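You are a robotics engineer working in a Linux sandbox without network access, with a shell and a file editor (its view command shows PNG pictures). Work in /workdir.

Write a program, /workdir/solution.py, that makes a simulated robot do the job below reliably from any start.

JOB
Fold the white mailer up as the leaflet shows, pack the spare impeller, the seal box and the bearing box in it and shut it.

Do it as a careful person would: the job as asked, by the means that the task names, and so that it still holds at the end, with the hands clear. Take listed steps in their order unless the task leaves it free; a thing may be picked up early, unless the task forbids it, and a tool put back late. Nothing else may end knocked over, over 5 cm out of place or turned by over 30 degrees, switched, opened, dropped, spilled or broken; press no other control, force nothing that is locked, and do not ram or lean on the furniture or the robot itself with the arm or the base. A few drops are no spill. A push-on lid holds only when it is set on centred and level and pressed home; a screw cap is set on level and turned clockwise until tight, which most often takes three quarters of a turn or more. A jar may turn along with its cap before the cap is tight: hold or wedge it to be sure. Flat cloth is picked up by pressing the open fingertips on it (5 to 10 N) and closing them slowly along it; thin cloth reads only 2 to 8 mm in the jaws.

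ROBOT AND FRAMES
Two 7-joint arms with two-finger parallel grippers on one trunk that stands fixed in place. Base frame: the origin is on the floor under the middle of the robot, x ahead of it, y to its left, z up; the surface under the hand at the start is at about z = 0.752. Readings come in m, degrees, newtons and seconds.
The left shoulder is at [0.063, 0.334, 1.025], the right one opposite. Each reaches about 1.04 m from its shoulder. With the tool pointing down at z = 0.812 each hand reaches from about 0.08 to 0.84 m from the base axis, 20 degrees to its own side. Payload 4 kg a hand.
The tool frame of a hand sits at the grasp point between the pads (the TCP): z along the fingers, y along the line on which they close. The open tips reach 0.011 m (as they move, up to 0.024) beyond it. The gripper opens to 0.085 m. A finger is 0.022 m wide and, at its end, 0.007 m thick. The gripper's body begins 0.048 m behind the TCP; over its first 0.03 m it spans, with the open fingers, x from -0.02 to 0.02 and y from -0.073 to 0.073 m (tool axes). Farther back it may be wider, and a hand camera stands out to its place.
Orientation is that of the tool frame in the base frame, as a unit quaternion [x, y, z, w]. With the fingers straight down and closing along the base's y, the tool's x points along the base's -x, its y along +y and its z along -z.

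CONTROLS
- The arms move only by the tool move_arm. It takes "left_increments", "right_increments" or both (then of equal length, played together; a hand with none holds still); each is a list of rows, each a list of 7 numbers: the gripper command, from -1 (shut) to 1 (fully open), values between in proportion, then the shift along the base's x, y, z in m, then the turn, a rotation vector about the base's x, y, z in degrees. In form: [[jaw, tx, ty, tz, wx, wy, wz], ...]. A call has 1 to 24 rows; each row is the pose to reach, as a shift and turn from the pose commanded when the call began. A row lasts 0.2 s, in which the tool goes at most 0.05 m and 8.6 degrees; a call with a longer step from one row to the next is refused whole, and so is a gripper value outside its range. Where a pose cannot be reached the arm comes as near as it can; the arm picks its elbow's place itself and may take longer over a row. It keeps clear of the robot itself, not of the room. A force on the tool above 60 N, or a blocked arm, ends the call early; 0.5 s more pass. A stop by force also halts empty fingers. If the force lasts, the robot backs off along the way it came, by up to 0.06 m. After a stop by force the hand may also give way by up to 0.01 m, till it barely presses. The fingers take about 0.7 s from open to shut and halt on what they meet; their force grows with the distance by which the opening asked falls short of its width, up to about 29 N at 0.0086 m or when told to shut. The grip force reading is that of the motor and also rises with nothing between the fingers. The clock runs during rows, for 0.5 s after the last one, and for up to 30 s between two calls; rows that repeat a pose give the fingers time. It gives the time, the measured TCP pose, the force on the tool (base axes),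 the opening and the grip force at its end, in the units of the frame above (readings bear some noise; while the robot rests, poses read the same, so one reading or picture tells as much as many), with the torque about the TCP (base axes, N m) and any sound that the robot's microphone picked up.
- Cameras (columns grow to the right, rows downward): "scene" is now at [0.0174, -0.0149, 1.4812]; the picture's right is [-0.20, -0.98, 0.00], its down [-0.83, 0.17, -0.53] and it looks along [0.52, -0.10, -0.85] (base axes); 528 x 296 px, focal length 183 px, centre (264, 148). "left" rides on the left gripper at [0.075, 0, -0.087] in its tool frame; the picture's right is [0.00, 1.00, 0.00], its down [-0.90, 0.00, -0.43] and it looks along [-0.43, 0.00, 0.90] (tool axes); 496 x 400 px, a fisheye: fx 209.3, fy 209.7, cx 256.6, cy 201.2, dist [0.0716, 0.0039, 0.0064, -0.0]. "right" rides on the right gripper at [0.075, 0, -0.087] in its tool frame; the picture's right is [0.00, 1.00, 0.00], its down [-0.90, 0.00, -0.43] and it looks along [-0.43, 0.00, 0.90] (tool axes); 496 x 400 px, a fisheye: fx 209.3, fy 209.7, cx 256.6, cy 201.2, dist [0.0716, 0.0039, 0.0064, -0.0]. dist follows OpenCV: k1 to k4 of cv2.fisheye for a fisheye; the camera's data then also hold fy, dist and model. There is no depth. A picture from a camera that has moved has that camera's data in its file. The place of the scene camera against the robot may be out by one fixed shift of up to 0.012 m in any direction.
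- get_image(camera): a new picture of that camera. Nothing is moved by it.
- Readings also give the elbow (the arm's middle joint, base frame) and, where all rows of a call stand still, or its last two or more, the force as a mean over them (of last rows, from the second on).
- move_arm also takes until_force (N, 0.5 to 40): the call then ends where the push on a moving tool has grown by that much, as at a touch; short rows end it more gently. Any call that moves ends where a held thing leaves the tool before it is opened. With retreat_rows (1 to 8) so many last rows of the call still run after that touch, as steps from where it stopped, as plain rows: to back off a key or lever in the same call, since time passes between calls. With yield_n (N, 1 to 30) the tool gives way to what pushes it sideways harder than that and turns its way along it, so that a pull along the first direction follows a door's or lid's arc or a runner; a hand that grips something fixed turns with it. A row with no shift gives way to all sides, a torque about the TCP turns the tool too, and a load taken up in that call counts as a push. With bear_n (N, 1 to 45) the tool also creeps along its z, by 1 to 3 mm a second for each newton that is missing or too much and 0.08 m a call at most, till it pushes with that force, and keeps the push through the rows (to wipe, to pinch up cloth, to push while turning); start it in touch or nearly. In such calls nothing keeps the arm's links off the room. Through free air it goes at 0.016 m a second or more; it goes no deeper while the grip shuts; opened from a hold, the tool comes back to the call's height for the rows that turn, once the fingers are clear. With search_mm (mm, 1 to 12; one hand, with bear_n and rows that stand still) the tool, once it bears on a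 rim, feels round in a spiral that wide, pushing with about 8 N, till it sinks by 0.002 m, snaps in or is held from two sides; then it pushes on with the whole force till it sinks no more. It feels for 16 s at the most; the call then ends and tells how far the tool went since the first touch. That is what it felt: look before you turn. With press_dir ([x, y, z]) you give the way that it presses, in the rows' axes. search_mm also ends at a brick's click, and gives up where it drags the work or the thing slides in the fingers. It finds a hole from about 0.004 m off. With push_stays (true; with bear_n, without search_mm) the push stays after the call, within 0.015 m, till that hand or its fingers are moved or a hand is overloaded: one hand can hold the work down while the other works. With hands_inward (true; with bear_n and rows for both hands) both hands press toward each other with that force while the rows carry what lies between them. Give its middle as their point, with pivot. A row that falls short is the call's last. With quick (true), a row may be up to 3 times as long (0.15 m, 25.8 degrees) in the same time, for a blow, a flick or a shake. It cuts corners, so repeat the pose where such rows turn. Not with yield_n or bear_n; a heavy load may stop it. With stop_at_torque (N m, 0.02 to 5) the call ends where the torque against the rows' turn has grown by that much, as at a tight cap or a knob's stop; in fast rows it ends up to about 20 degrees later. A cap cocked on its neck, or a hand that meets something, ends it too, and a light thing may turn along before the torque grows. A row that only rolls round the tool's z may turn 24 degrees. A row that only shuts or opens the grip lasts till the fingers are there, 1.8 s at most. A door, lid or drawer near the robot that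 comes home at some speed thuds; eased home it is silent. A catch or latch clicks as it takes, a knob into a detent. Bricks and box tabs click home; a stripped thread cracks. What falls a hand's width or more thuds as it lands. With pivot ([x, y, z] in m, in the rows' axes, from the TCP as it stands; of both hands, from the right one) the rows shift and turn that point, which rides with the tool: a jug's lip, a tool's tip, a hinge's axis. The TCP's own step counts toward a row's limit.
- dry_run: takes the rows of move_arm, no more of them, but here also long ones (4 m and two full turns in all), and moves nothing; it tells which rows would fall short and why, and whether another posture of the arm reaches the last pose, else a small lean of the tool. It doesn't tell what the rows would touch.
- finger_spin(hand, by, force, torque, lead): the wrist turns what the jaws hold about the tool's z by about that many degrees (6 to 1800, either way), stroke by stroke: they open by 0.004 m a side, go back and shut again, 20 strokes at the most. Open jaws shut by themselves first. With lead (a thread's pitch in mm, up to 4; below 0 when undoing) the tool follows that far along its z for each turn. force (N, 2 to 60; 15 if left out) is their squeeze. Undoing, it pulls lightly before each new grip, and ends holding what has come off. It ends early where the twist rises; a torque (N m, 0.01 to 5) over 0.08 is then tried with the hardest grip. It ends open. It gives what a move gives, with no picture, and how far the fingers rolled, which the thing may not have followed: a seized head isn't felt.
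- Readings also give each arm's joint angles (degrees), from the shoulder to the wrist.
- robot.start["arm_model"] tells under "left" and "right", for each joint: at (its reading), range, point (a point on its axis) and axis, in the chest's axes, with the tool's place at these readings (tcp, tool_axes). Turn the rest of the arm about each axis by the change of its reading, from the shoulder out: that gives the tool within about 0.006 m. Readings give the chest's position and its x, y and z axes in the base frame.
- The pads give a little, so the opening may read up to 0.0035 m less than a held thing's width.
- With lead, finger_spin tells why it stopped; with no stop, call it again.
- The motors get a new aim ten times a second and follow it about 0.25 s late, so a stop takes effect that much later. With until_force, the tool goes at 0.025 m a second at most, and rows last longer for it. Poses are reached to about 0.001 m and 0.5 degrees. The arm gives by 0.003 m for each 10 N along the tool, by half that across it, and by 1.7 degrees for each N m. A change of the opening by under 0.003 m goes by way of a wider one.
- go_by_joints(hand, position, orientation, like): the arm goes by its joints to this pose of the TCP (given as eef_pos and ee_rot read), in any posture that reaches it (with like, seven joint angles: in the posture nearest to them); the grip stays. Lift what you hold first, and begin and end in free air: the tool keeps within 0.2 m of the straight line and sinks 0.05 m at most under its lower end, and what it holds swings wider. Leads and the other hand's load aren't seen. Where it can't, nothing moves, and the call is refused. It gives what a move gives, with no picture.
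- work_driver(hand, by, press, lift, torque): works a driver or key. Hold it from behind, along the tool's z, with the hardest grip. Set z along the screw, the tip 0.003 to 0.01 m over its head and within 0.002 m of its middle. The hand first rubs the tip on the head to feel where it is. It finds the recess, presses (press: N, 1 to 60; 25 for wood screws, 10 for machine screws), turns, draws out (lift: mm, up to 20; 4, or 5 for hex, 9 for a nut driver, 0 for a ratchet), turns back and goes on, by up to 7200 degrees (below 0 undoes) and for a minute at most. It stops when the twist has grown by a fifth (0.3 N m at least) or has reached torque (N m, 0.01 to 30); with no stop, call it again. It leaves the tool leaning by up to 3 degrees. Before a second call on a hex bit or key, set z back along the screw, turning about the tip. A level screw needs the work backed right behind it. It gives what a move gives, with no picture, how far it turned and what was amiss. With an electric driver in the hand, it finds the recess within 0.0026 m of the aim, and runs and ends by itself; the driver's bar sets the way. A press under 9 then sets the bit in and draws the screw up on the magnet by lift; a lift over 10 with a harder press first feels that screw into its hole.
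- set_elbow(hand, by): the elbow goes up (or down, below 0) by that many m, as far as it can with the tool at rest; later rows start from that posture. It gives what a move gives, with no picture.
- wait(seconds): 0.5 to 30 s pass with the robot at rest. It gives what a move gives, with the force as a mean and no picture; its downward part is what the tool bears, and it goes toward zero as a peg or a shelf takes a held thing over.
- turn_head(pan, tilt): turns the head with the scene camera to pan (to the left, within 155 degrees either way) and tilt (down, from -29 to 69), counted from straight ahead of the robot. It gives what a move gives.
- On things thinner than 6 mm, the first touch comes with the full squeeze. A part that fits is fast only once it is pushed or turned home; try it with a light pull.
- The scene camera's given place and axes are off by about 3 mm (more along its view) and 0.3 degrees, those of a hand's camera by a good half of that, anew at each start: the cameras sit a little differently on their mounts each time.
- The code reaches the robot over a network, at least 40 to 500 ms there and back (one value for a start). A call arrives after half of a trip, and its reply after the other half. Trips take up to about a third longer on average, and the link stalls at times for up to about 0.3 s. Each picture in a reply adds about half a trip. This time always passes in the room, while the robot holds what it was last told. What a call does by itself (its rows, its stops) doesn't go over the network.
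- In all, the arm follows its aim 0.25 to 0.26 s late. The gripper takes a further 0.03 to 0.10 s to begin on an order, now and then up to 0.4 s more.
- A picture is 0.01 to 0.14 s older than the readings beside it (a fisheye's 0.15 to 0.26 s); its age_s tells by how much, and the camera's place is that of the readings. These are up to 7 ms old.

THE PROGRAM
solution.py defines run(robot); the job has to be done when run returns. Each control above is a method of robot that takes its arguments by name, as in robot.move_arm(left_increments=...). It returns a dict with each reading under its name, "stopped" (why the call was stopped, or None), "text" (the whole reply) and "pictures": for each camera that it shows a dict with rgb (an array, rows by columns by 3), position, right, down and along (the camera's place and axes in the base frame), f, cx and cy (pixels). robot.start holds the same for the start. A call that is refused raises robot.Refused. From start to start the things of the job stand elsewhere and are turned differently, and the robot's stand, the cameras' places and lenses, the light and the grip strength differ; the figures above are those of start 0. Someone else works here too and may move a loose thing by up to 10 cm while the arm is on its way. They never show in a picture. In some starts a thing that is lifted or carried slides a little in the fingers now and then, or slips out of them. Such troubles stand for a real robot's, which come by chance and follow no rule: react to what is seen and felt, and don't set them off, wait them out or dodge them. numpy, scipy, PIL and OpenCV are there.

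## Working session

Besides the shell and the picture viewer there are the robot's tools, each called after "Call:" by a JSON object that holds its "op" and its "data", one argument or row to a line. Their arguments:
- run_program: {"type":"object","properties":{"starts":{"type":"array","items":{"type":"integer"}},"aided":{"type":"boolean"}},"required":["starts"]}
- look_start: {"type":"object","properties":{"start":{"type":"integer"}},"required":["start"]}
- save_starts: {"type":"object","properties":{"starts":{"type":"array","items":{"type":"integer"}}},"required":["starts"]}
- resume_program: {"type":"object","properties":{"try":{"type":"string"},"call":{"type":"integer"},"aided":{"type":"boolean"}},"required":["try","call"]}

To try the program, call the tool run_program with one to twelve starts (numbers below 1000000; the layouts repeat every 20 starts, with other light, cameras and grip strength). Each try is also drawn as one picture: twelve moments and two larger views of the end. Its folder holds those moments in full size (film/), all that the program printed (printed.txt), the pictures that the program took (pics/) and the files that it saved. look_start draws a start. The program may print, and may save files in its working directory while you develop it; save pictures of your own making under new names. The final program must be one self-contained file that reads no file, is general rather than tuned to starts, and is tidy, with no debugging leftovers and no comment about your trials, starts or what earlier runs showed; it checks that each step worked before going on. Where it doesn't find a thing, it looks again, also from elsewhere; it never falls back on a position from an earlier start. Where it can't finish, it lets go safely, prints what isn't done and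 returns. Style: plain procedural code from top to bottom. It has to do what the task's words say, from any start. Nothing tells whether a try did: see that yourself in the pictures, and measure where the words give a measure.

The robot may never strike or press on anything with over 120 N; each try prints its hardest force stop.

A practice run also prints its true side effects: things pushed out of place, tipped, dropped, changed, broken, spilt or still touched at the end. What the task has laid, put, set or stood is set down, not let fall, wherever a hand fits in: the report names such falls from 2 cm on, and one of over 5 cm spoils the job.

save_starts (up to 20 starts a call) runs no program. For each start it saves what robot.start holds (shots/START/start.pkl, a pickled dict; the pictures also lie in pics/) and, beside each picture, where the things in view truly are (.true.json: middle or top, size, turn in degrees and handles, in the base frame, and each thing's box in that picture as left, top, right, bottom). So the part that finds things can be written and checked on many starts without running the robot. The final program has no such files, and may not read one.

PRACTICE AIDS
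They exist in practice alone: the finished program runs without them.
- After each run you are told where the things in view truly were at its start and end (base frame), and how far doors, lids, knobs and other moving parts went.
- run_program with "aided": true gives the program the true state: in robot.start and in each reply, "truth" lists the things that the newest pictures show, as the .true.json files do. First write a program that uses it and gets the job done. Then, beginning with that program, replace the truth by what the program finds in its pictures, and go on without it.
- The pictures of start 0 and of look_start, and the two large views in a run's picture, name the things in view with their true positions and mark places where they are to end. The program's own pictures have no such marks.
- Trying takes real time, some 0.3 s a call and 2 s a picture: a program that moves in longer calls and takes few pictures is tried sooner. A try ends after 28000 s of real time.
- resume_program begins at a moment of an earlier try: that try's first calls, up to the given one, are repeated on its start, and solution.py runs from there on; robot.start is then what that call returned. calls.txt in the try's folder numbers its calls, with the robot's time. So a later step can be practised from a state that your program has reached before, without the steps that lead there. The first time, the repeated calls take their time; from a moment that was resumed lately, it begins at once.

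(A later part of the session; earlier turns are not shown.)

```bash
cd /workdir && cat src/d_motion.py src/e_look.py
```

```text
# ---------------------------------------------------------------- moving
# A hand's pose is [fingertips x, y, z, lean toward x, toward y, roll, opening] in the base frame.

UPRIGHT = Rotation.from_quat([0, 1, 0, 0])
DOWN = (0, 0, -1)


def hands_of(s):
    """The hand on side s and the other one."""
    return ("right", "left")[::s]


def tip_length(gap):
    """How far the fingertips reach beyond the TCP at an opening."""
    return (np.sqrt(57.1 ** 2 - (gap / 2 - 5) ** 2) - 43) * 0.94 + 11


def attitude(q):
    lean = Rotation.from_rotvec([-q[4], q[3], 0], degrees=True)
    return lean * Rotation.from_euler("z", q[5], degrees=True) * UPRIGHT


def tcp(q):
    return q[:3] - attitude(q).apply([0, 0, tip_length(q[6])])


def shoulder(hand):
    return np.array([60.0, 335.0 if hand == "left" else -335.0, 1025.0])


def in_reach(hand, q):
    wrist = tcp(q) - attitude(q).apply([0, 0, 309.5])
    return 268 < np.linalg.norm(wrist - shoulder(hand)) < 712


def as_pose(tips, rotation, gap, near_roll):
    up = -rotation.apply([0, 0, 1])
    lean = up[:2] / (np.hypot(*up[:2]) + 1e-9) * np.degrees(np.arccos(min(up[2], 1)))
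    leaning = Rotation.from_rotvec([-lean[1], lean[0], 0], degrees=True)
    roll = (leaning.inv() * rotation * UPRIGHT.inv()).as_rotvec(degrees=True)[2]
    return np.r_[tips, lean, near_roll + wrap(roll - near_roll), gap]


def direction(d):
    return turned(d, state["box"][2]) / np.linalg.norm(d)


def pose(point, lean=(0, 0), roll=0, gap=0, against=None, place=None):
    """The fingertips at a point of the box frame; at roll 0 the jaws close along u, camera in front.

    With against, the corner of the tips that leads in that direction is level with the point.
    """
    yaw = (state["box"] if place is None else place)[2]
    q = np.r_[to_base(point, place), turned(lean, yaw), roll + yaw + 90, gap]
    if against is not None:
        n = turned(against, yaw) / np.linalg.norm(against)
        local = np.abs(attitude(q).inv().apply(n))
        q[:3] -= n * (11 * local[0] + (7 + gap / 2) * local[1])
    return q


def on_panel(point, normal, lean, roll=0):
    """The shut fingertips pushing a panel along its normal, at a point of its middle plane."""
    normal = np.array(normal)
    return pose(np.array(point) - HALF * normal, lean, roll, against=normal)


def swung(q, pivot, axis, angle):
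    """A pose carried round an axis of the box frame."""
    turn = Rotation.from_rotvec(direction(axis) * angle, degrees=True)
    centre = to_base(pivot)
    return as_pose(centre + turn.apply(q[:3] - centre), turn * attitude(q), q[6], q[5])


def shifted(hand, by, gap=None):
    q = state[hand].copy()
    q[:3] += turned(by, state["box"][2])
    q[6] = q[6] if gap is None else gap
    return q


def opening(hand):
    return state["reading"][hand + "_finger_gap"] * 1000


def force(hand):
    return turned(state["reading"][hand + "_ft_force"], -state["box"][2])


def measured(hand, gap):
    reading = state["reading"]
    rotation = Rotation.from_quat(reading[hand + "_ee_rot"])
    tips = np.array(reading[hand + "_eef_pos"]) * 1000 + rotation.apply([0, 0, tip_length(gap)])
    return as_pose(tips, rotation, gap, state[hand][5] if hand in state else 0)


def tips_at(hand):
    return to_box(measured(hand, np.clip(opening(hand), 0, 85))[:3])


def between(a, b, step, turn):
    """Rows from the poses a to the poses b, none longer than step and turn."""
    def fits(rows):
        return all(np.linalg.norm(tcp(p) - tcp(q)) <= 49 and np.degrees((attitude(p) * attitude(q).inv()).magnitude()) <= turn
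                   for path in rows.values() for p, q in zip(path, path[1:]))

    n = max(max((np.linalg.norm(b[h][:3] - a[h][:3]) + 0.4 * np.linalg.norm(b[h][3:5] - a[h][3:5])) / step,
                np.linalg.norm(b[h][3:6] - a[h][3:6]) / turn, 1) for h in b)
    n = int(np.ceil(n - 1e-6))
    while not fits({h: np.linspace(a[h], b[h], n + 1) for h in b}):
        n += 1
    return [{h: a[h] + (b[h] - a[h]) * k / n for h in b} for k in range(1, n + 1)]


def send(rows, options):
    """One call of move_arm. Gives the reason for a stop, or None."""
    increments = {
        hand + "_increments": [
            np.r_[np.clip(row[hand][6] / 42.5 - 1, -1, 1), (tcp(row[hand]) - tcp(state[hand])) / 1000,
                  (attitude(row[hand]) * attitude(state[hand]).inv()).as_rotvec(degrees=True)].tolist()
            for row in rows] for hand in rows[0]}
    reply = state["reading"] = state["robot"].move_arm(**increments, **options)
    state["clicks"] += "heard: click" in reply["text"]
    stopped = reply["stopped"]
    for hand, q in rows[-1].items():
        if stopped:
            q = rows[stopped_row(stopped, len(rows)) - 1][hand]
        state[hand] = q
        here = measured(hand, q[6])
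        off = np.linalg.norm(here[:3] - q[:3])
        slack = 40 if hand in state["adrift"] else 7 + np.linalg.norm(force(hand))
        if stopped or "bear_n" in options or off > slack:
            state[hand] = here
            state["adrift"].add(hand)
            if not stopped and "bear_n" not in options:
                stopped = f"the {hand} hand fell {off:.0f} mm short"
        elif hand in state["adrift"] and np.linalg.norm(force(hand)) < 3 and q[2] > TABLE + 15:
            state[hand] = here if off > 1.5 else q
            state["adrift"].discard(hand)
    return stopped


def stopped_row(text, count):
    words = text.replace(":", " ").split()
    number = words[words.index("row") + 1] if "row" in words[:-1] else ""
    return min(int(number), count) if number.isdigit() else count


def move(left=None, right=None, step=45, turn=8.4, hold=0, carrying=False, **options):
    """Take one or both hands through their poses, in step with each other.

    Gives False where a touch that was asked for ended the move.
    """
    goals = {hand: np.atleast_2d(goal) for hand, goal in zip(HANDS, (left, right)) if goal is not None}
    rows = [{hand: state[hand] for hand in goals}]
    for k in range(max(len(goal) for goal in goals.values())):
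        rows += between(rows[-1], {hand: goal[min(k, len(goal) - 1)] for hand, goal in goals.items()}, step, turn)
    rows = rows[1:] + rows[-1:] * hold
    for _ in range(60):
        if not rows:
            return True
        stopped = send(rows[:24], options)
        if not stopped:
            rows = rows[24:]
        elif "left the tool" in stopped and not carrying:
            row = stopped_row(stopped, len(rows[:24]))
            rows = between(state, rows[row - 1], step, turn) + rows[row:]
        elif "until_force" in options and "left the tool" not in stopped:
            return False
        else:
            raise Trouble(stopped)
    raise Trouble("a move kept stopping")


def move_one(hand, goal, **options):
    return move(**{hand: goal}, **options)


def move_pair(s, near=None, far=None, **options):
    """Move the hand on side s (near) and the other one (far)."""
    return move(**dict(zip(hands_of(s), (near, far))), **options)


def settle_arm(hand, q):
    """Go to a pose in free air by the joints, with the elbow up and out."""
    roll = 145 - q[5] if hand == "left" else 145 + q[5]
    q = np.r_[tcp(q) + attitude(q).apply([0, 0, tip_length(state[hand][6])]), q[3:6], state[hand][6]]
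    try:
        state["reading"] = state["robot"].go_by_joints(
            hand=hand, position=(tcp(q) / 1000).tolist(), orientation=attitude(q).as_quat().tolist(),
            like=[-10, 30, -50, 88, 22, 76, float(np.clip(roll, -170, 170))])
        state[hand] = q
        state["adrift"].discard(hand)
    except state["robot"].Refused:
        move_one(hand, q)


def pause(seconds):
    state["reading"] = state["robot"].wait(seconds=seconds)


def landing(point, lean, roll=0, gap=0):
    """An eased descent onto a point."""
    return [pose(np.add(point, (0, 0, rise)), lean, roll, gap, DOWN) for rise in (45, 22, 9, 3, 0)]


def press(hand, newtons, height):
    """Hold the work down with a hand until that hand next moves."""
    move_one(hand, state[hand], hold=3, bear_n=newtons, press_dir=list(DOWN), push_stays=True)
    if abs(tips_at(hand)[2] - height) > 8:
        raise Trouble("the holding hand did not land on the card")


def release(hand, by=(0, 0, 35)):
    move_one(hand, shifted(hand, by))
    state[hand] = measured(hand, state[hand][6])
    state["adrift"].discard(hand)


def pinch(hand, q):
    move_one(hand, q, hold=3)
    check_pinch(hand)


def check_pinch(hand):
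    if not 1.0 < opening(hand) < 6.5:
        raise Trouble("the card is not in the fingers")


# ---------------------------------------------------------------- finding things

def lookout(s):
    return pose((240 * s, 70, 180))


def look_around(width=270):
    """Pictures of the whole table from all three cameras."""
    for s in (-1, 1):
        settle_arm(hands_of(s)[0], pose((width * s, 0, 260), place=(430, 0, -90)))
    move(left=shifted("left", (0, 0, 0), 0), right=shifted("right", (0, 0, 0), 0), hold=2)
    return [see(camera) for camera in ("scene", *HANDS)]


def fit_mailer(views, place, folds, extra=None):
    spread = {"x": 20, "y": 20, "yaw": 8, **dict.fromkeys(folds, 5), **(extra or {})}
    return fit(views, mailer_shape, {**folds, **dict(zip(("x", "y", "yaw"), place))}, spread)


def survey():
    """Find the mat and the blank, and calibrate the hand cameras on the blank."""
    state["reading"] = state["robot"].turn_head(pan=0, tilt=58)
    for width in (270, 380, 200):
        views = look_around(width)
        state["mat"] = measure_mat(views)
        place = search_mailer(views[0], {}, range(-180, 180, 4))
        values, count, share = fit_mailer(views[1:], place, {})
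        if count > 150 and share > 0.3:
            break
    else:
        raise Trouble("the mailer was not found")
    middle = to_base((0, 60), place)
    over = (min(middle[0], 560), middle[1], -90)
    close = []
    for v, roll in ((40, 0), (-60, 180)):
        move(left=pose((-150, v, 150), roll=roll, place=over), right=pose((150, v, 150), roll=-roll, place=over))
        close += [see(hand) for hand in HANDS]
    mounts = {(hand, k): 1.5 if k < 3 else 0.2 for hand in HANDS for k in range(6)}
    values, count, share = fit_mailer(views[1:] + close, place, {}, mounts)
    if share < 0.85:
        raise Trouble("the mailer did not lie still")
    state["mounts"] = {hand: np.array([values[hand, k] for k in range(6)]) for hand in HANDS}
    state["box"] = np.array([values["x"], values["y"], values["yaw"]])
    state["mat"] = measure_mat(views[1:])
    move(left=pose((-200, 0, 150), place=over), right=pose((200, 0, 150), place=over))


def locate(views, options=({},)):
    """Measure the mailer's place and folds in pictures; where it has been moved, search for it.

    Of the options, each a set of crease angles that the last step may have left, the best is kept.
    """
    def best_fit(place):
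        return max((fit_mailer(views, place, {**state["folds"], **option}) for option in options), key=lambda r: r[1] * r[2])

    values, count, share = best_fit(state["box"])
    if share < 0.7 or count < 60:
        yaws = state["box"][2] + (np.arange(-60, 61, 4) if state["folds"] else np.arange(-180, 180, 4))
        found = best_fit(search_mailer(see("scene"), state["folds"], yaws))
        values, count, share = max((values, count, share), found, key=lambda r: r[1])
    if share < 0.5 or count < 40:
        raise Trouble("the mailer is not as expected")
    state["box"] = np.array([values["x"], values["y"], wrap(values["yaw"] + 90) - 90])
    state["folds"].update({name: values[name] for name in options[0]})
    for name in options[0]:
        if name[0] in ("front ear", "back ear", "wing"):
            state["folds"].update({wall: values[wall] for wall in ("front", "back")})
            state["folds"][name] = flap_angle(views[name[1] > 0], name)


def look(options=({},)):
    """Take both hands to their lookouts beside the mailer and locate it."""
    move(left=lookout(-1), right=lookout(1))
    for s in (-1, 1):
        settle_arm(hands_of(s)[0], lookout(s))
    locate([see(hand) for hand in HANDS], options)


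def on_mat(margin):
    front, right, left = state["mat"]
    x, y = GRID[..., 0], GRID[..., 1]
    return (x > front + margin) & (x < front + 490 - margin) & (y > right + margin) & (y < left - margin)


def find_parts(names):
    """The rough places of parts on the table."""
    for width in (270, 400, 170):
        views = look_around(width)
        found = {name: search_part(views, name, on_mat(12)) for name in names}
        state["parts"].update({name: np.r_[place, 0] for name, (score, place) in found.items() if score > 0.1})
        names = [name for name, (score, _) in found.items() if score <= 0.1]
        if not names:
            return
    raise Trouble("not found: " + ", ".join(names))
```

```bash
cd /workdir && cat src/f_parts.py src/h_main.py
```

```text
# ---------------------------------------------------------------- handling the parts

def part_pose(place, height, gap, lean=0, squeeze=0):
    """The jaws across a part at (x, y, roll), the lowest corner of the tips at a height."""
    q = pose((0, 0, height), (0, -lean), 0, gap, DOWN, (place[0], place[1], place[2] - 90))
    q[:2] += turned((0, (PART_HEIGHT / 2 - 4) * np.tan(np.radians(lean))), place[2] - 90)
    q[:3] += attitude(q).apply([0, 0, tip_length(gap - squeeze) - tip_length(gap)])
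    q[6] -= squeeze
    return q


def hand_for(name):
    return "left" if state["parts"][name][1] > state["box"][1] else "right"


def hand_clearance(q):
    """How far the gripper's body and camera keep from the mailer and from what stands behind the mat."""
    balls = np.array([(0, -55, -55, 22), (0, 55, -55, 22), (81, 0, -100, 20), (0, 0, -130, 55),
                      (55, -30, -153, 28), (55, 30, -153, 28), (0, 0, -210, 45)], float)
    centres = tcp(q) + attitude(q).apply(balls[:, :3])
    card = np.concatenate(box_shape(), axis=2)[0, 0]
    apart = np.linalg.norm(centres[:, None] - card, axis=-1).min(1)
    return (np.minimum(apart, state["mat"][0] + 510 - centres[:, 0]) - balls[:, 3]).min()


def best_grip(name, leans, lengthwise):
    """The roll, width and lean within reach with which the hand keeps clearest, or None."""
    hand, place = hand_for(name), state["parts"][name]
    way = 1 if hand == "left" else -1
    others = [other[:2] for key, other in state["parts"].items() if key != name]
    grips = []
    for turn in range(0, 360, 15 if name == "spare impeller" else 90):
        width = PARTS[name][turn % 180 != 0]
        roll = way * ((way * (place[2] + turn + 90) + 15) % 360 - 15)
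        fingers = to_base([(side * (width / 2 + 12), v) for side in (-1, 1) for v in (-11, 11)], (*place[:2], roll - 90))
        room = min([np.linalg.norm(fingers - other, axis=1).min() for other in others] + [55])
        for lean in leans:
            poses = [part_pose((*place[:2], roll), height, width + 16, lean) for height in (2, 60)]
            clear = hand_clearance(poses[0])
            if abs(roll) < 285 and clear > 10 and all(in_reach(hand, q) for q in poses) \
                    and (width == PARTS[name][0] or not lengthwise):
                grips.append((room + min(clear, 30) - 0.03 * abs(roll - 30 * way) - 0.2 * abs(lean), roll, width, lean))
    return max(grips)[1:] if grips else None


def sight_part(name):
    """Measure a part in a close picture. Gives how far it lies from where it was thought to be."""
    place = state["parts"][name]
    view = see(hand_for(name))
    score, near = search_part([view], name, on_mat(0) & (np.linalg.norm(GRID - place[:2], axis=-1) < 150))
    if score < 0.1:
        raise Trouble(f"the {name} is not where it was seen")
    exact = measure_part(view, name, near)
    state["parts"][name] = np.r_[near, 0] if exact is None else exact
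    return np.inf if exact is None else np.linalg.norm(exact[:2] - place[:2])


def approach(name):
    """Bring a hand over a part, or as near as it reaches upright, and measure the part."""
    for height in (130, 80, 110, 70):
        hand = hand_for(name)
        arm = state["parts"][name][:2] - shoulder(hand)[:2]
        spot = shoulder(hand)[:2] + arm * np.clip(np.linalg.norm(arm), 300, 660) / np.linalg.norm(arm)
        move_one(hand, [part_pose((*spot, 0), rise, 76) for rise in (150, height)])
        if sight_part(name) < 30:
            return
    raise Trouble(f"the {name} could not be measured")


def pick(name, roll, width, lean):
    """Grip a part and lift it a little. Gives the hand and the height of its fingertips on the part."""
    hand = hand_for(name)
    move_one(hand, [part_pose((*state["parts"][name][:2], roll), rise, 76, lean) for rise in (90, 55)])
    yaw = state["parts"][name][2]
    if sight_part(name) > 12:
        raise Trouble(f"the {name} has moved")
    roll += wrap(state["parts"][name][2] - yaw, 90) * (name != "spare impeller")
    at = (*state["parts"][name][:2], roll)
    blank = np.zeros(GRID.shape[:2], np.uint8)
    draw_blank(blank, lambda p: map_pixels(to_base(p)))
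    beside_card = not state["folds"] and blank[np.linalg.norm(GRID - at[:2], axis=-1) < width / 2 + 22].any()
    height = 4.0 if beside_card else 1.5
    move_one(hand, [part_pose(at, rise, width + 16, lean) for rise in (45, 26)])
    if not move_one(hand, part_pose(at, height, width + 16, lean), step=5, until_force=8):
        raise Trouble(f"a finger came down on the {name}")
    state["carried"] = (hand, name, at, height, width, lean)
    move_one(hand, [part_pose(at, height, width, lean, squeeze) for squeeze in (-6, 2, 12)], hold=3)
    move_one(hand, part_pose(at, height + 9, width, lean, 12), step=5, carrying=True)
    check_grip(hand, name, width)
    move_one(hand, shifted(hand, (0, 0, 11)), carrying=True)
    return hand, height


def check_grip(hand, name, width):
    if abs(opening(hand) - width) > 7:
        raise Trouble(f"the {name} is not in the fingers")


def set_down(hand, name, at, height, width, lean, spare):
    """Lower a held part until it stands, then open the jaws by spare."""
    check_grip(hand, name, width)
    move_one(hand, part_pose(at, height - 1, width, lean, 12), step=5, until_force=6, carrying=True)
    rest = state[hand][2] - part_pose(at, height, width, lean, 12)[2]
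    move_one(hand, part_pose(at, height + max(rest, 0) + 0.5, width + spare, lean), hold=3)
    state["carried"] = None


def park(name):
    """Carry a part low over the table to the nearest free spot that is easy to reach."""
    approach(name)
    hand = hand_for(name)
    reach = np.linalg.norm(GRID - shoulder(hand)[:2], axis=-1)
    free = on_mat(55) & (state["room"] > 80) & (reach > 370) & (reach < 600) & (GRID[..., 1] * shoulder(hand)[1] > 0)
    for other, place in state["parts"].items():
        free &= (np.linalg.norm(GRID - place[:2], axis=-1) > 115) | (other == name)
    grip = best_grip(name, (0, 15, -15), False)
    if grip is None or not free.any():
        raise Trouble(f"the {name} cannot be moved aside")
    spot = GRID[free][np.argmin(np.linalg.norm(GRID[free] - state["parts"][name][:2], axis=1))]
    _, width, lean = grip
    hand, height = pick(name, *grip)
    at = (*spot, state[hand][5])
    move_one(hand, part_pose(at, height + 20, width, lean, 12), step=30, carrying=True)
    set_down(hand, name, at, height, width, lean, 16)
    state["parts"][name] = np.r_[spot, state["parts"][name][2]]
    move_one(hand, [part_pose(at, rise, width + 16, lean) for rise in (10, 60)] + [part_pose((*spot, 0), 150, 76)])


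def clear_the_way(route):
    """Move those parts aside that lie where the blank or the hands will pass, or too close together."""
    busy = np.zeros(GRID.shape[:2], np.uint8)
    for a, b in zip(route, route[1:]):
        for place in np.linspace(a, b, 25):
            draw_blank(busy, lambda p: map_pixels(to_base(p, place)))
    for area in (mirrored([(290, -20), (290, 5)]), mirrored([(180, -90), (180, 260)])):
        cv2.fillPoly(busy, [np.int32(map_pixels(to_base(area, route[-1])))], 1)
    state["room"] = cv2.distanceTransform(1 - busy, cv2.DIST_L2, 5) * CELL
    for _ in range(8):
        parts = state["parts"]
        room = {name: sample(state["room"], map_pixels([[place]]))[0, 0] for name, place in parts.items()}
        crowded = [a for a in parts for b in parts if a != b and np.linalg.norm(parts[a][:2] - parts[b][:2]) < 90]
        in_the_way = [name for name in parts if room[name] < 55] or crowded
        if not in_the_way:
            return
        park(max(in_the_way, key=room.get))
    raise Trouble("the parts could not be moved aside")


# For each part: its place on the box's floor, the u at which it is set down, and the hand's lean.
PACKING = {"spare impeller": ((-48, 18), -14, 18), "seal box": ((48, -21), 14, 0), "bearing box": ((19, 25), 19, 20)}


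def look_inside(s):
    """Look straight down into the box. Gives the places of the parts in it, in the box frame."""
    hand = hands_of(s)[0]
    move_one(hand, [pose((150 * s, -30, 150), roll=-45 * s), pose((75 * s, -20, 115), roll=-90 * s)])
    view = see(hand)
    found = {}
    for name in PARTS:
        score, near = search_part([view], name, (np.abs(to_box(GRID)) < (75, 40)).all(-1))
        if score > 0.1:
            exact = measure_part(view, name, near)
            place = np.r_[near, state["box"][2]] if exact is None else exact
            found[name] = np.r_[to_box(place[:2]), place[2] - state["box"][2]]
    return found


def drag(hand, start, by):
    """Slide a part over the box's floor with the shut fingertips on its top."""
    def tips(place, height):
        return pose((0.95 * place[0], place[1], height), (-0.33 * place[0], -np.clip(0.75 * place[1] + 3, 0, 20)), against=DOWN)

    bearing = dict(bear_n=5, press_dir=list(DOWN))
    move_one(hand, [tips(start, height) for height in (115, 60, 42)])
    move_one(hand, tips(start, 14), step=5, until_force=3)
    move_one(hand, state[hand], hold=3, **bearing)
    move_one(hand, shifted(hand, np.r_[by * (1 + 1.5 / np.linalg.norm(by)), 0]), step=4, **bearing)
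    release(hand)
    move_one(hand, tips(start + by, 115))


def tidy_inside(s):
    """Check that the packed parts lie clear of the wings, the tuck and the free places. Gives their names."""
    for _ in range(5):
        found = look_inside(s)
        errors = {}
        for name, place in found.items():
            room = (77, 44) - np.abs(turned(part_outline(name), place[2])).max(0)
            goal = np.clip(PACKING[name][0], -room, room + (0, 4))
            if np.any(np.abs(place[:2] - goal) > (3, 4)):
                errors[name] = goal - place[:2]
        if not errors:
            break
        name = max(errors, key=lambda name: np.linalg.norm(errors[name]))
        drag(hands_of(s)[0], found[name][:2], errors[name])
    move_pair(s, [pose((150 * s, -30, 150), roll=-45 * s), lookout(s)])
    return set(found)


def pack(name):
    """Set a part down on the box's floor and push it to its side."""
    (end, v), u, lean = PACKING[name]
    approach(name)
    if best_grip(name, (lean,), True) is None:
        park(name)
        approach(name)
    grip = best_grip(name, (lean,), True)
    if grip is None:
        raise Trouble(f"the {name} is out of reach")
    width = grip[1]
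    hand, height = pick(name, *grip)
    s = 1 if hand == "right" else -1

    def at(u):
        return (*to_base((u, v)), state["box"][2] + 90)

    def held(u, rise):
        return part_pose(at(u), height + rise, width, lean, 12)

    move_one(hand, [held(260 * s, 20), held(225 * s, 20)], step=35, carrying=True)
    check_grip(hand, name, width)
    move_one(hand, [held(185 * s, 92), held(u + 20 * s, 92), held(u, 88), held(u, 76), held(u, 28)], carrying=True)
    set_down(hand, name, at(u), height + 2 * HALF, width, lean, 8)
    on_floor = tips_at(hand)[2] < height + 10 + 11 * sind(lean)
    move_one(hand, part_pose(at(u), 30 if on_floor else 45, width + 8, lean), step=10)
    if end != u and on_floor:
        back = -np.sign(end) * (width / 2 + 11.5)
        move_one(hand, part_pose(at(u), 30, 0, lean), hold=3)
        move_one(hand, [part_pose(at(u + back * 1.12), rise, 0, lean) for rise in (30, 22)], step=12)
        if move_one(hand, part_pose(at(u + back * 1.12), 4.5, 0, lean), step=5, until_force=5):
            move_one(hand, part_pose(at(end + back), 4.5, 0, lean), step=5, until_force=8)
        move_one(hand, [shifted(hand, (np.sign(back) * 4, 0, rise)) for rise in (1, 26)])
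    move_one(hand, [part_pose(at(0), 110, state[hand][6], lean), part_pose(at(150 * s), 150, 0, lean), lookout(s)])
# ---------------------------------------------------------------- the job

def put_back():
    """Set a part that is still in the fingers down where it was picked up."""
    hand, name, at, height, width, lean = state["carried"]
    if abs(opening(hand) - width) < 7:
        q = part_pose(at, height + 25, width, lean, 12)
        state[hand] = measured(hand, q[6])
        if np.linalg.norm(state[hand][:2] - q[:2]) > 20:
            move_one(hand, [np.r_[p[:2], TABLE + 100, p[3:]] for p in (state[hand], q)] + [q], step=30)
        move_one(hand, part_pose(at, height - 1, width, lean, 12), step=5, until_force=6)
        move_one(hand, shifted(hand, (0, 0, 1), width + 16), hold=3)
    state["carried"] = None


def withdraw():
    """Let go and draw each hand back along its own axis, then up and out to its side."""
    pause(0.5)
    if state["carried"]:
        put_back()
    for hand in HANDS:
        gap = state[hand][6]
        state[hand] = measured(hand, gap)
        state["adrift"].add(hand)
        if gap == 0 and opening(hand) > 1:
            move_one(hand, shifted(hand, (0, 0, 0), 25), hold=3)
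    for s in (1, -1):
        hand = hands_of(s)[0]
        q = state[hand].copy()
        q[:3] -= attitude(q).apply([0, 0, 70 * (q[2] < TABLE + 250)])
        high = np.r_[q[:2], max(q[2], TABLE + (270 if state["folds"].get("back", 0) > 30 else 150)), q[3:]]
        move_one(hand, [q, high, np.r_[lookout(s)[:2], high[2], lookout(s)[3:]]], step=30)
        state[hand] = measured(hand, 0)
        state["adrift"].discard(hand)


def attempt(step, *args, tries=3):
    """Do a step that checks itself; after trouble, take the hands away and begin it again."""
    for left in reversed(range(tries)):
        try:
            return step(*args)
        except Trouble as trouble:
            if not left:
                raise
            print(f"trying again, because {trouble}")
            withdraw()


def lay_out():
    """Bring the blank square in front of the robot, with the parts out of its way."""
    for _ in range(4):
        find_parts(list(PARTS))
        locate([see(hand) for hand in HANDS])
        route = route_to_work()
        clear_the_way(route)
        if np.all(np.abs(route[0] - route[-1]) < (13, 30, 6)):
            return
        slide_blank(route[1])
    raise Trouble("the blank could not be slid into place")


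def fold(action, args, done, *failed, clicks=0):
    """Make a fold until the pictures show the crease angles done, not those of a failed one."""
    clicks += state["clicks"]
    for _ in range(3):
        try:
            action(*args)
        except Trouble as trouble:
            print(f"looking again, because {trouble}")
            withdraw()
        look((done, *failed))
        if state["clicks"] >= clicks and all(state["folds"][name] > angle - 18 for name, angle in done.items()):
            return
    raise Trouble("a fold did not stay")


def pack_parts():
    """Pack the parts one by one; after each, look into the box. What is lost on the way is sought again."""
    for _ in range(10):
        name = next(name for name in PACKING if name not in state["packed"])
        try:
            if name not in state["parts"]:
                find_parts([name])
            pack(name)
        except Trouble as trouble:
            print(f"looking again, because {trouble}")
            withdraw()
        state["parts"].pop(name, None)
        look()
        state["packed"] |= attempt(tidy_inside, -1)
        if len(state["packed"]) == len(PACKING):
            return
    raise Trouble("not all parts could be packed")


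def close_box():
    """Crease the tuck and shut the lid, until the pictures show it level."""
    stages = [dict(lid=a, tuck=b) for a, b in ((91, 88), (78, 98), (60, 75), (35, 65), (15, 60), (-7, 56), (0, 0))]
    for _ in range(4):
        lid, tuck = state["folds"].get("lid", 0), state["folds"].get("tuck", 0)
        try:
            hold_rim()
            if tuck < 30:
                crease_tuck()
            if lid < 70:
                lower_lid()
            press_lid()
        except Trouble as trouble:
            print(f"looking again, because {trouble}")
            withdraw()
        look(stages)
        if state["folds"]["lid"] > 86:
            return
    raise Trouble("the lid is not shut")


def run(robot):
    state.clear()
    state.update(robot=robot, reading=robot.start, adrift=set(HANDS), clicks=0, mounts={}, folds={}, parts={},
                 packed=set(), carried=None, box=np.array([450.0, 0.0, -90.0]))
    for hand in HANDS:
        state[hand] = measured(hand, min(opening(hand), 85))
    attempt(survey)
    attempt(lay_out, tries=5)
    look()
    fold(fold_front, (), {"front": 88}, *({"front": a} for a in (5, 30, 60)))
    fold(fold_back, (), {"back": 88}, *({"back": a} for a in (3, 20, 40, 62)))
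    for s in (1, -1):
        ears = [{("back ear", s): a, ("front ear", s): b} for a in (88, 0) for b in (88, 0)]
        fold(fold_ears, (s,), *ears)
    for s in (1, -1):
        walls = [{("outer", s): a, ("top", s): b, ("inner", s): c} for a, b, c in ((90, 84, 96), (55, 50, 60), (45, 5, 5), (3, 0, 0))]
        fold(fold_side, (s,), *walls, clicks=1)
    pack_parts()
    look()
    for s in (1, -1):
        fold(fold_wing, (s,), *({("wing", s): a} for a in (89, 0)))
    close_box()
```

```bash
cd /workdir && cat src/g_fold.py
```

```text
# ---------------------------------------------------------------- folding

def route_to_work():
    """Places of the blank from where it lies to where it is folded, a quarter turn apart at most."""
    front, right, left = state["mat"]
    goal = np.array([front + (160 if front < 335 else 92), np.clip(0, right + 480, left - 480), -90])
    turn = wrap(state["box"][2] + 90)
    state["box"][2] = turn - 90
    if abs(turn) < 100:
        return [state["box"].copy(), goal]
    return [state["box"].copy(), np.array([front + 150, goal[1], turn / 2 - 90]), goal]


def slide_blank(goal):
    """Slide the blank along the table with a fingertip in each of two opposite corners."""
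    start = state["box"].copy()
    ways = [(a, b) for a in (1, -1) for b in (1, -1)]
    a, b = max(ways, key=lambda way: min(turned((145 * way[0], 64 * way[1]), yaw)[1]
                                         for yaw in np.linspace(start[2], goal[2], 5)))
    rolls = {"left": -180 * np.floor((min(start[2], goal[2]) + 95) / 180),
             "right": -180 * np.ceil((max(start[2], goal[2]) + 85) / 180)}

    def cage(play, height, place=None):
        return {hand: pose((s * a * (145 + play), s * b * (64.5 + play), height), roll=rolls[hand], place=place)
                for hand, s in zip(HANDS, (1, -1))}

    for _ in range(3):
        start = state["box"].copy()
        move(**cage(7, 110))
        locate([see(hand) for hand in HANDS])
        state["box"][2] = start[2] + wrap(state["box"][2] - start[2])
        if np.linalg.norm(state["box"] - start) < 10:
            break
    start = state["box"].copy()
    move(**cage(7, 25))
    move(**cage(7, -1), step=5)
    if max(tips_at(hand)[2] for hand in HANDS) > 5:
        raise Trouble("a finger did not reach the table")
    move(**cage(0.5, -1), step=4)
    path = [cage(0.5, -1, place) for place in np.linspace(start, goal, 2 + int(np.abs((goal - start) / (10, 10, 3)).max()))]
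    move(**{hand: [poses[hand] for poses in path] for hand in HANDS}, step=15)
    state["box"] = np.array(goal)
    move(**cage(5, 3))
    move(**cage(5, 130))
    move(**{hand: np.r_[state[hand][0], goal[1] + 270 * s, TABLE + 170, state[hand][3:]] for hand, s in zip(HANDS, (1, -1))})


def fold_front():
    """Prise the front wall up by its edge and bend it well past upright, so that it stays."""
    def at(angle, r=60):
        over = np.clip((angle - 54) / 60, 0, 1)
        point = (-25 - 25 * over, -WALL_V - r * cosd(angle), HALF + r * sind(angle))
        return on_panel(point, (0, sind(angle), cosd(angle)), (-20 * over, -10 * over))

    def edge(v, z):
        return pose((-25, v, z), against=(0, 1, 0))

    move(left=[edge(-131, z) for z in (120, 50, 25, 12, 8, 6)],
         right=[pose((15, 38, 120), (25, 20)), *landing((15, 38, 5), (25, 20))])
    press("right", 32, 8)
    inward = dict(bear_n=15, press_dir=direction((0, 1, 0)).tolist())
    for start in (0, 9, 6, 9):
        move(left=edge(-128, -2), step=5)
        move(left=state["left"], hold=3, **inward)
        arc = [(0, 74.6 * (cosd(start) - cosd(a)), 74.6 * (sind(a) - sind(start))) for a in range(start + 3, 55, 3)]
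        move(left=[shifted("left", by) for by in arc], **inward)
        move(left=[at(62, 70), at(70, 66), at(80), at(89)], hold=4)
        if force("left")[1] < -1.5:
            break
        move(left=[at(70, 66), edge(-135, 65), edge(-135, 8)])
    else:
        raise Trouble("the front wall did not come up")
    move(left=[at(a) for a in range(98, 136, 9)])
    move(left=[at(a) for a in (140, 144, 148, 152)], step=4)
    pause(18)
    move(left=[at(a) for a in range(140, 69, -10)])
    release("right")
    move(left=[shifted("left", (0, 0, 80)), lookout(-1)], right=[shifted("right", (20, 10, 80)), lookout(1)])


def fold_back():
    """Crease the back wall by tipping the floor up, then get under the lid and bend the wall over."""
    def handle(angle, gap, r=45):
        lean = 0.45 * angle
        point = (45, WALL_V * (1 - 2 * cosd(angle)) + r * sind(lean), HALF + 2 * WALL_V * sind(angle) + r * cosd(lean))
        return pose(point, (10, lean), -90, gap)

    def at(angle, u, r, lean):
        return on_panel((u, WALL_V + r * cosd(angle), HALF + r * sind(angle)), (0, -sind(angle), cosd(angle)), lean, -15)

    def beneath(angle, lean):
        q = pose((78, WALL_V + 208 * cosd(angle), HALF + 208 * sind(angle)), lean, -15)
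        normal = direction((0, -sind(angle), cosd(angle)))
        local = np.clip(4 * attitude(q).inv().apply(normal), -1, 1)
        q[:3] -= attitude(q).apply([11 * local[0], 7 * local[1], -20]) + HALF * normal
        return q

    move(right=[handle(0, 40, 130), handle(0, 40, 70), handle(0, 40)],
         left=[pose((-60, 105, 130), (-25, 15), 90), *landing((-60, 105, 6), (-25, 15), 90)])
    press("left", 22, 8)
    pinch("right", handle(0, 0))
    move(right=[handle(a, 0) for a in range(6, 67, 6)], hold=2)
    move(right=[handle(a, 0) for a in range(58, 29, -7)])
    check_pinch("right")
    release("left", (-15, 10, 35))
    move(left=[shifted("left", (-40, 0, 70)), pose((-130, 40, 150), (-30, 0), 45)])
    move(right=[handle(a, 0) for a in range(21, -1, -7)], left=pose((-100, 0, 130), (-25, -10)))
    move(left=[pose((-55, -10, 100), (-25, -10)), *landing((-55, -10, 6), (-25, -10))])
    press("left", 20, 8)
    move(right=handle(0, 30), hold=2)
    move(right=[handle(0, 30, 110), pose((200, 100, 130), (35, 0), -45), pose((200, 250, 70), (52, 0), -15),
                pose((125, 250, 20), (52, 0), -15)])
    move(right=[pose((85, 252, 16), (52, 0), -15), pose((64, 254, 22), (52, 0), -15)], step=25)
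    move(right=[beneath(20, (52, 0)), beneath(30, (52, 2)), beneath(40, (52, 4))], step=30)
    rise = [beneath(52, (52, 6)), beneath(65, (52, 10)), beneath(76, (52, 12)),
            at(88, 55, 200, (50, 14)), at(100, 55, 198, (50, 16))]
    move(right=rise, step=30)
    move(right=rise[-2::-1], step=30)
    release("left")
    move(left=[pose((-65, -15, 110), (-30, 0), against=DOWN), pose((-150, -20, 100), (-45, 0), against=DOWN),
               *landing((-150, -20, 8), (-45, 0))])
    press("left", 20, 10)
    move(right=rise + [at(112, 55, 192, (48, 20)), at(126, 50, 180, (35, 24))], step=30)
    down = [at(127, 40, 140, (15, 24)), at(128, 30, 100, (5, 22)), at(129, 30, 62, (0, 20)), at(135, 30, 62, (0, 15))]
    move(right=down[:3], step=30)
    move(right=down[3:] + [at(a, 30, 62, (0, 10)) for a in (143, 148, 152)], step=4)
    pause(18)
    move(right=down[::-1] + [at(123, 50, 180, (35, 24)), at(110, 55, 192, (48, 20)),
                             at(95, 55, 198, (50, 16)), at(75, 55, 200, (50, 14))])
    release("left", (-20, 0, 35))
    move(right=[shifted("right", (90, 10, 20)), lookout(1)], left=[pose((-230, -20, 130), (-25, 0)), lookout(-1)])
    state["folds"]["front"] = 82


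def fold_ears(s):
    """Swing the two ears of one side in, well past square, with the other hand on the floor."""
    pusher, holder = hands_of(s)
    lean = (-8 * s, -8)

    def beside(u, v, z, tilt=54):
        return pose((u * s, v, z), (tilt * s, 0), -10 * s)

    def ear(end, angle):
        away = -10 * np.clip((angle - 90) / 50, 0, 1) * (end > 0)
        point = (s * (90 + 33 * cosd(angle)), end * (WALL_V - 33 * sind(angle)), 17)
        return on_panel(point, (-s * sind(angle), -end * cosd(angle), 0), (54 * s, away), -10 * s)

    way_in = [pose((-200 * s, -25, 180), (-20 * s, -10)), pose((-90 * s, -25, 170), (-20 * s, -10)),
              pose((-10 * s, -12, 120), lean)]
    move_pair(s, [beside(240, 70, 160, 20), beside(230, 70, 120, 40), beside(190, 90, 40)],
              way_in + landing((0, -5, 6), lean))
    press(holder, 20, 6)
    for end in (1, -1):
        swing = [*range(-30, 91, 15), *np.linspace(100, 163 + 3 * end, 7)]
        move_one(pusher, [beside(180, 92 * end, 25), beside(125, 92 * end, 18)] + [ear(end, a) for a in swing], hold=12)
        move_one(pusher, [ear(end, a) for a in range(145, 64, -20)] + [beside(175, 20 * end, 25)])
    move_one(pusher, beside(220, -25, 120, 30))
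    release(holder)
    move_one(holder, way_in[::-1])
    state["folds"]["back"] = 80


def fold_side(s):
    """Raise a side wall, roll its inner wall over the ears and press the tab home."""
    pusher, holder = hands_of(s)

    def grip(gap, z=45):
        return pose((-s * (25 + 0.3 * (z - 45)), -WALL_V, z), (-28 * s, 0), 90 * s, gap)

    def behind(u, v):
        return pose((u * s, v, 105), (50 * s, 10), -10 * s, against=(0, -1, 0))

    def low(u, z):
        return pose((u * s, -8, z), (52 * s, 0), -12 * s)

    def raising(angle, lean):
        point = (s * (WALL_U + 130 * cosd(angle)), -8, HALF + 130 * sind(angle))
        normal = (-s * sind(angle), 0, cosd(angle))
        return on_panel(point, normal, (s * lean, -6 * angle / 90), -12 * s * (lean / 52) ** 2)

    def rolling(angle, lean, gap=None):
        across = np.array([cosd(lean), -sind(lean)])
        finger = np.array([WALL_U - 7 * sind(angle / 2) - 50 * sind(angle) + HALF * cosd(angle),
                           RIM + 7 * cosd(angle / 2) + 50 * cosd(angle) + HALF * sind(angle)])
        finger += 7 * np.clip((105 - angle) / 30, 0, 1) * across
        gap = gap or (96.5 - finger[0]) / across[0]
        u, z = finger + across * gap / 2
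        return pose((s * u, -8, z), (s * lean, -7), 0, gap)

    def closing(u, z, lean):
        across = np.array([cosd(lean), -sind(lean)])
        gap = (95.5 - u - 40 * sind(lean)) / across[0]
        u, z = np.array([u, z]) + across * gap / 2
        return pose((s * u, -8, z), (s * lean, -7), 0, gap)

    def astride(z, gap, v=-8):
        return pose((90 * s, v, z), (0, -7), 0, gap)

    move_pair(s, pose((240 * s, -20, 150), (30 * s, 0), -12 * s),
              [pose((-220 * s, -50, 180), (-15 * s, 0), 20 * s), pose((-90 * s, -60, 170), (-25 * s, 0), 60 * s, 30),
               grip(45, 130), grip(45, 70), grip(45)])
    pinch(holder, grip(0))
    if state["folds"].get(("inner", -s), 0) < 80:
        move_one(pusher, [behind(220, 60), behind(170, 110), behind(110, 105), behind(105, 60)])
        move_one(pusher, behind(105, 38), step=6, hold=5)
        move_one(pusher, [behind(105, 70), behind(220, 75)])
    move_one(pusher, [low(300, 70), low(290, 25)])
    move_one(holder, swung(grip(0), (-s * WALL_U, 0, 0), (0, -s, 0), 10), turn=4)
    check_pinch(holder)
    move_one(pusher, [low(245, 16), low(222, 16)], step=25)
    move_pair(s, low(222, 35), grip(0), turn=4)
    check_pinch(holder)
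    move_one(pusher, [raising(*way) for way in ((30, 52), (45, 50), (60, 45), (70, 40), (80, 35), (90, 30))], step=30)
    move_one(pusher, [rolling(*way) for way in ((20, 28, 15), (45, 25, 45), (70, 20, 62), (90, 18), (110, 14),
                                                (135, 8), (150, 2))], step=15)
    for way in ((66, 27, -3), (70, 26, -8), (73, 27, -10), (76, 29, -10), (80, 31, -10), (84, 33, -8), (87, 33, 0)):
        move_one(pusher, closing(*way), step=10)
    move_one(pusher, astride(32, 7), hold=2)
    move_one(pusher, astride(14, 7), step=3)
    move_one(pusher, astride(20, 30), hold=3)
    move_one(pusher, [astride(110, 30, -16), astride(110, 0, -16), astride(90, 0, -5)], hold=2)
    move_one(pusher, pose((88 * s, -5, 72), (0, -7), against=DOWN), step=3, hold=2)
    move_one(pusher, [astride(110, 0, -16), pose((200 * s, -40, 170), (15 * s, -7))])
    move_one(holder, grip(30), hold=2)
    move_one(holder, [grip(30, 130), pose((-200 * s, -60, 170), (-25 * s, 0), 30 * s)])
    state["folds"].update(front=90, back=85)


def fold_wing(s):
    """Swing a wing of the lid in, well past square, with the other hand on the tuck."""
    pusher, holder = hands_of(s)

    def grip(gap, z=212):
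        return pose((20 * s, WALL_V, z), (-25 * s, 0), 90 * s, gap)

    def beside(u, v, z, tilt=54):
        return pose((u * s, v, z), (tilt * s, 0), -10 * s)

    def wing(angle):
        point = (s * (81.5 + 45 * cosd(angle)), WALL_V - 45 * sind(angle), 122)
        lean = (54 * s, -8 * np.clip((angle - 90) / 50, 0, 1))
        return on_panel(point, (-s * sind(angle), -cosd(angle), 0), lean, -10 * s)

    move_pair(s, [beside(240, 60, 170, 20), beside(240, 60, 160, 40), beside(200, 100, 130)],
              [pose((-200 * s, 20, 290), (-15 * s, 0), 10 * s), pose((-60 * s, 20, 290), (-25 * s, 0), 45 * s, 30),
               grip(55, 275), grip(55)])
    pinch(holder, grip(0))
    swing = [*range(-20, 91, 11), *np.linspace(100, 160, 7)]
    move_one(pusher, [beside(130, 95, 122)] + [wing(a) for a in swing], hold=12)
    move_one(pusher, [wing(a) for a in range(145, 74, -14)] + [beside(190, 0, 130)])
    move_one(holder, grip(40), hold=2)
    move_pair(s, beside(240, 0, 200, 30), [grip(40, 285), pose((-220 * s, 20, 280), (-20 * s, 0), 30 * s)])


def apex(lid):
    """Where the tuck's crease is (v, z) when the lid stands so many degrees above shut."""
    return np.array([WALL_V - LID * cosd(lid), RIM + LID * sind(lid)])


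def hold_rim():
    """Pin the box down by its left wall."""
    def rim(u, z, roll=270):
        return pose((u, 0, z), (-22, 0), roll, 60)

    move(left=[rim(-220, 200, 150), rim(-170, 200)] + [rim(-99, z) for z in (130, 100, 88, 83)])
    press("left", 25, 77)


def crease_tuck():
    """Pinch the tuck and turn it forward while the lid leans back."""
    def grip(lid, tuck, gap, r=36):
        u = 5 + (r - 36) / 4
        q = swung(pose((0, 0, 0), (14, 0), -90, gap), (0, 0, 0), (1, 0, 0), 90 - lid + tuck)
        q[:3] = to_base((u, *(apex(lid) + r * np.array([-cosd(lid - tuck), sind(lid - tuck)]))))
        return q

    move(right=[pose((200, 50, 295), (14, 0), -45, 50), grip(90, 0, 50, 120), grip(90, 0, 50, 100), grip(90, 0, 50)])
    pinch("right", grip(90, 0, 0))
    move(right=[grip(*way, 0) for way in ((97, 25), (108, 55), (120, 85), (128, 105), (132, 115))], turn=6, hold=10)
    move(right=[grip(120, 90, 0), grip(105, 68, 0)], turn=6)
    check_pinch("right")
    move(right=grip(105, 68, 40), hold=2)
    move(right=[grip(105, 68, 40, 100), pose((20, 0, 280), (8, -10), -90, 70)])


def jaws(middle, gap, lean):
    """The right hand over the lid with its jaws one behind the other, their middle at (v, z)."""
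    return pose((10, middle[0], middle[1] + 1.5), (8, lean), -90, gap)


def lower_lid():
    """Bring the lid down with the jaws astride the tuck's crease, until the tuck is behind the front wall."""
    def astride(lid, tuck, gap, lean=0, r=None, back=0, off=0):
        along = np.array([-cosd(lid - tuck), sind(lid - tuck)])
        tuck_out = np.array([along[1], -along[0]])
        lid_out = np.array([sind(lid), cosd(lid)])
        across = np.array([cosd(lean), -sind(lean)])
        finger = (HALF + off) * tuck_out + 7 * np.clip(0.5 + 3 * tuck_out @ across, 0, 1) * (across + along)
        r = r or (HALF - (finger + gap * across) @ lid_out) / (along @ lid_out)
        return jaws(apex(lid) + (back, 0) + finger + r * along + across * gap / 2, gap, lean)

    move(right=[pose((10, 80, 270), (8, 0), -90, 70), pose((10, 120, 245), (8, 0), -90, 70)])
    move(right=[astride(105, 56, 70, 0, 35, 10, 20), astride(105, 56, 70, 0, 35, 10), astride(98, 66, 70, 0, 35, 10),
                astride(90, 80, 70, 0, 35, 8), astride(82, 94, 60, 0, 35, 5), astride(75, 103, 52, 0, 36, 3),
                astride(67, 110, 44, 0, 38, 1)], step=8, hold=2)
    move(right=[astride(lid, tuck, 44, lean) for lid, tuck, lean in (
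        (58, 115, -4), (50, 119, -7), (44, 120, -10), (38, 119, -12), (32, 116, -12), (26, 112, -11),
        (20, 107, -10), (15, 103, -8))], step=6)


def press_lid():
    """Push the lid home with the rear finger."""
    def on_lid(lid, r, gap, lean=0):
        finger = (WALL_V - r * cosd(lid) + HALF * sind(lid), RIM + r * sind(lid) + HALF * cosd(lid))
        return jaws(finger - np.array([cosd(lean), -sind(lean)]) * gap / 2, gap, lean)

    if tips_at("right")[0] > 100:
        move(right=[on_lid(80, 75, 60) + [0, -120, 0, 0, 0, 0, 0], on_lid(45, 75, 60), on_lid(25, 62, 60)])
    move(right=[on_lid(14, 58, 60, -8), on_lid(12, 64, 66, -4), on_lid(10, 70, 66), on_lid(2, 75, 66),
                on_lid(-6, 75, 66)], step=4, hold=5)
    move(right=shifted("right", (0, 0, 60)))
    release("left", (-15, 0, 35))
    state["folds"]["back"] = 91
```

```bash
cd /workdir && for s in 10 1; do echo "### $s"; tail -45 runs/044_start$s/log.txt | cut -c1-200 | grep -v "^#.*press_lid\|hold_rim"; done; ls runs/044_start10 | tail -40 | tr '\n' ' '
```

```text
### 10
#345 676s look:661  L(-206,51,161)F(1,2,0)g16.7 R(176,35,166)F(-0,0,0)g18.1
#346 679s look:661  L(-240,70,180)F(-0,-1,0) R(240,69,180)F(1,0,0)
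#347 681s look:663 J L(-240,70,181)F(-0,0,-0)
#348 682s look:663 J R(240,70,180)F(-0,-0,-1)
#349 0s look:664 get_image
#350 0s look:664 get_image
   FIT (395.8,1.9,-89.9) err(0.8,-0.1,0.1) 828 0.89 rwing=87 lwing=87 lid=80 tuck=86 | all 734 615 359 406 532 539 540
== press_lid() @353 bw=91 lbe=90 liw=93 llw=90 low=90 lwt=87 lid=92 rbe=90 riw=95 rwt=85 tf=88 lfe=90 rlw=89 row=90 rfe=90 fw=89
#359 714s look:661  L(-205,51,161)F(0,0,-1)g16.6 R(177,35,167)F(1,0,-0)g18.3
#360 717s look:661  L(-239,70,180)F(1,-1,-0) R(240,70,180)F(1,-1,1)
#361 719s look:663 J L(-240,71,180)F(-0,-0,-0)
#362 720s look:663 J R(239,70,180)F(1,-0,-1)
#363 0s look:664 get_image
#364 0s look:664 get_image
   FIT (396.0,1.9,-90.0) err(0.0,-0.1,0.0) 823 0.89 rwing=87 lwing=87 lid=80 tuck=86 | all 734 616 366 414 541 546 538
== press_lid() @367 bw=91 lbe=90 liw=93 llw=90 low=90 lwt=87 lid=92 rbe=90 riw=95 rwt=85 tf=88 lfe=90 rlw=89 row=90 rfe=90 fw=89
#373 753s look:661  L(-205,52,161)F(-0,-1,-0)g16.7 R(176,35,166)F(0,-0,0)g18.0
#374 755s look:661  L(-240,71,180)F(0,1,1) R(239,70,180)F(1,1,0)
#375 757s look:663 J L(-240,71,179)F(-0,0,-0)
#376 758s look:663 J R(240,70,180)F(-0,1,0)
#377 0s look:664 get_image
#378 0s look:664 get_image
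   FIT (396.0,1.9,-90.1) err(0.0,-0.1,-0.1) 837 0.90 rwing=87 lwing=87 lid=80 tuck=86 | all 756 641 367 415 545 552 543
CRASH run:1460 | run:1380 | close_box:1356 Trouble('the lid is not shut')
== END bw=91 lbe=90 liw=93 llw=90 low=90 lwt=87 lid=92 rbe=90 riw=95 rwt=85 tf=88 lfe=90 rlw=89 row=90 rfe=90 fw=89
### 1
#380 793s look:661  L(-204,50,161)F(-0,-0,-1)g16.2 R(177,37,166)F(-1,-0,-0)g18.4
#381 797s look:661  L(-239,69,181)F(1,-1,0) R(239,71,181)F(1,-0,0)
#382 798s look:663 J L(-239,70,180)F(0,0,0)
#383 799s look:663 J R(240,70,180)F(1,1,1)
#384 0s look:664 get_image
#385 0s look:664 get_image
   FIT (495.2,-4.5,-87.1) err(1.2,-0.5,0.9) 793 0.87 rwing=87 lwing=93 lid=82 tuck=86 | all 688 602 331 389 488 502 517
== press_lid() @388 bw=91 lbe=90 lfe=90 liw=95 llw=91 low=90 lwt=84 rfe=90 riw=95 row=90 rwt=84 fw=89 rbe=90 rlw=90 lid=92 tf=88
#394 835s look:661  L(-204,51,161)F(-0,-0,0)g16.8 R(177,34,165)F(-1,-0,0)g17.7
#395 838s look:661  L(-239,70,179)F(-1,-0,1) R(238,69,180)F(1,1,-0)
#396 840s look:663 J L(-240,70,180)F(-0,0,0)
#397 841s look:663 J R(240,70,180)F(1,-0,-0)
#398 0s look:664 get_image
#399 0s look:664 get_image
   FIT (495.4,-4.5,-87.3) err(0.4,-0.5,0.7) 829 0.88 rwing=87 lwing=93 lid=82 tuck=85 | all 732 601 345 395 480 480 489
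== press_lid() @402 bw=91 lbe=90 lfe=90 liw=95 llw=91 low=90 lwt=84 rfe=90 riw=95 row=90 rwt=84 fw=89 rbe=90 rlw=90 lid=92 tf=88
#408 876s look:661  L(-205,51,161)F(0,1,0)g16.3 R(178,37,166)F(-0,-0,1)g18.0
#409 879s look:661  L(-240,68,180)F(-0,-1,-0) R(241,72,179)F(1,0,-0)
#410 880s look:663 J L(-240,70,180)F(0,1,0)
#411 881s look:663 J R(239,71,179)F(-0,-0,0)
#412 0s look:664 get_image
#413 0s look:664 get_image
   FIT (495.7,-4.6,-87.5) err(0.7,-0.6,0.5) 832 0.90 rwing=87 lwing=93 lid=81 tuck=85 | all 745 623 352 396 474 479 497
CRASH run:1460 | run:1380 | close_box:1356 Trouble('the lid is not shut')
== END bw=91 lbe=90 lfe=90 liw=95 llw=91 low=90 lwt=84 rfe=90 riw=95 row=90 rwt=84 fw=89 rbe=90 rlw=90 lid=92 tf=88
058_look_right.pkl 059_look_left.pkl 060_look_right.pkl 061_look_left.pkl 062_look_right.pkl 063_look_left.pkl 064_look_right.pkl calls.txt film film.png joints.txt log.txt pics printed.txt solution.py state_0.pk state_111.pk state_127.pk state_14.pk state_143.pk state_175.pk state_204.pk state_22.pk state_232.pk state_260.pk state_288.pk state_300.pk state_312.pk state_315.pk state_322.pk state_326.pk state_336.pk state_339.pk state_35.pk state_350.pk state_353.pk state_364.pk state_367.pk state_58.pk state_80.pk 
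```

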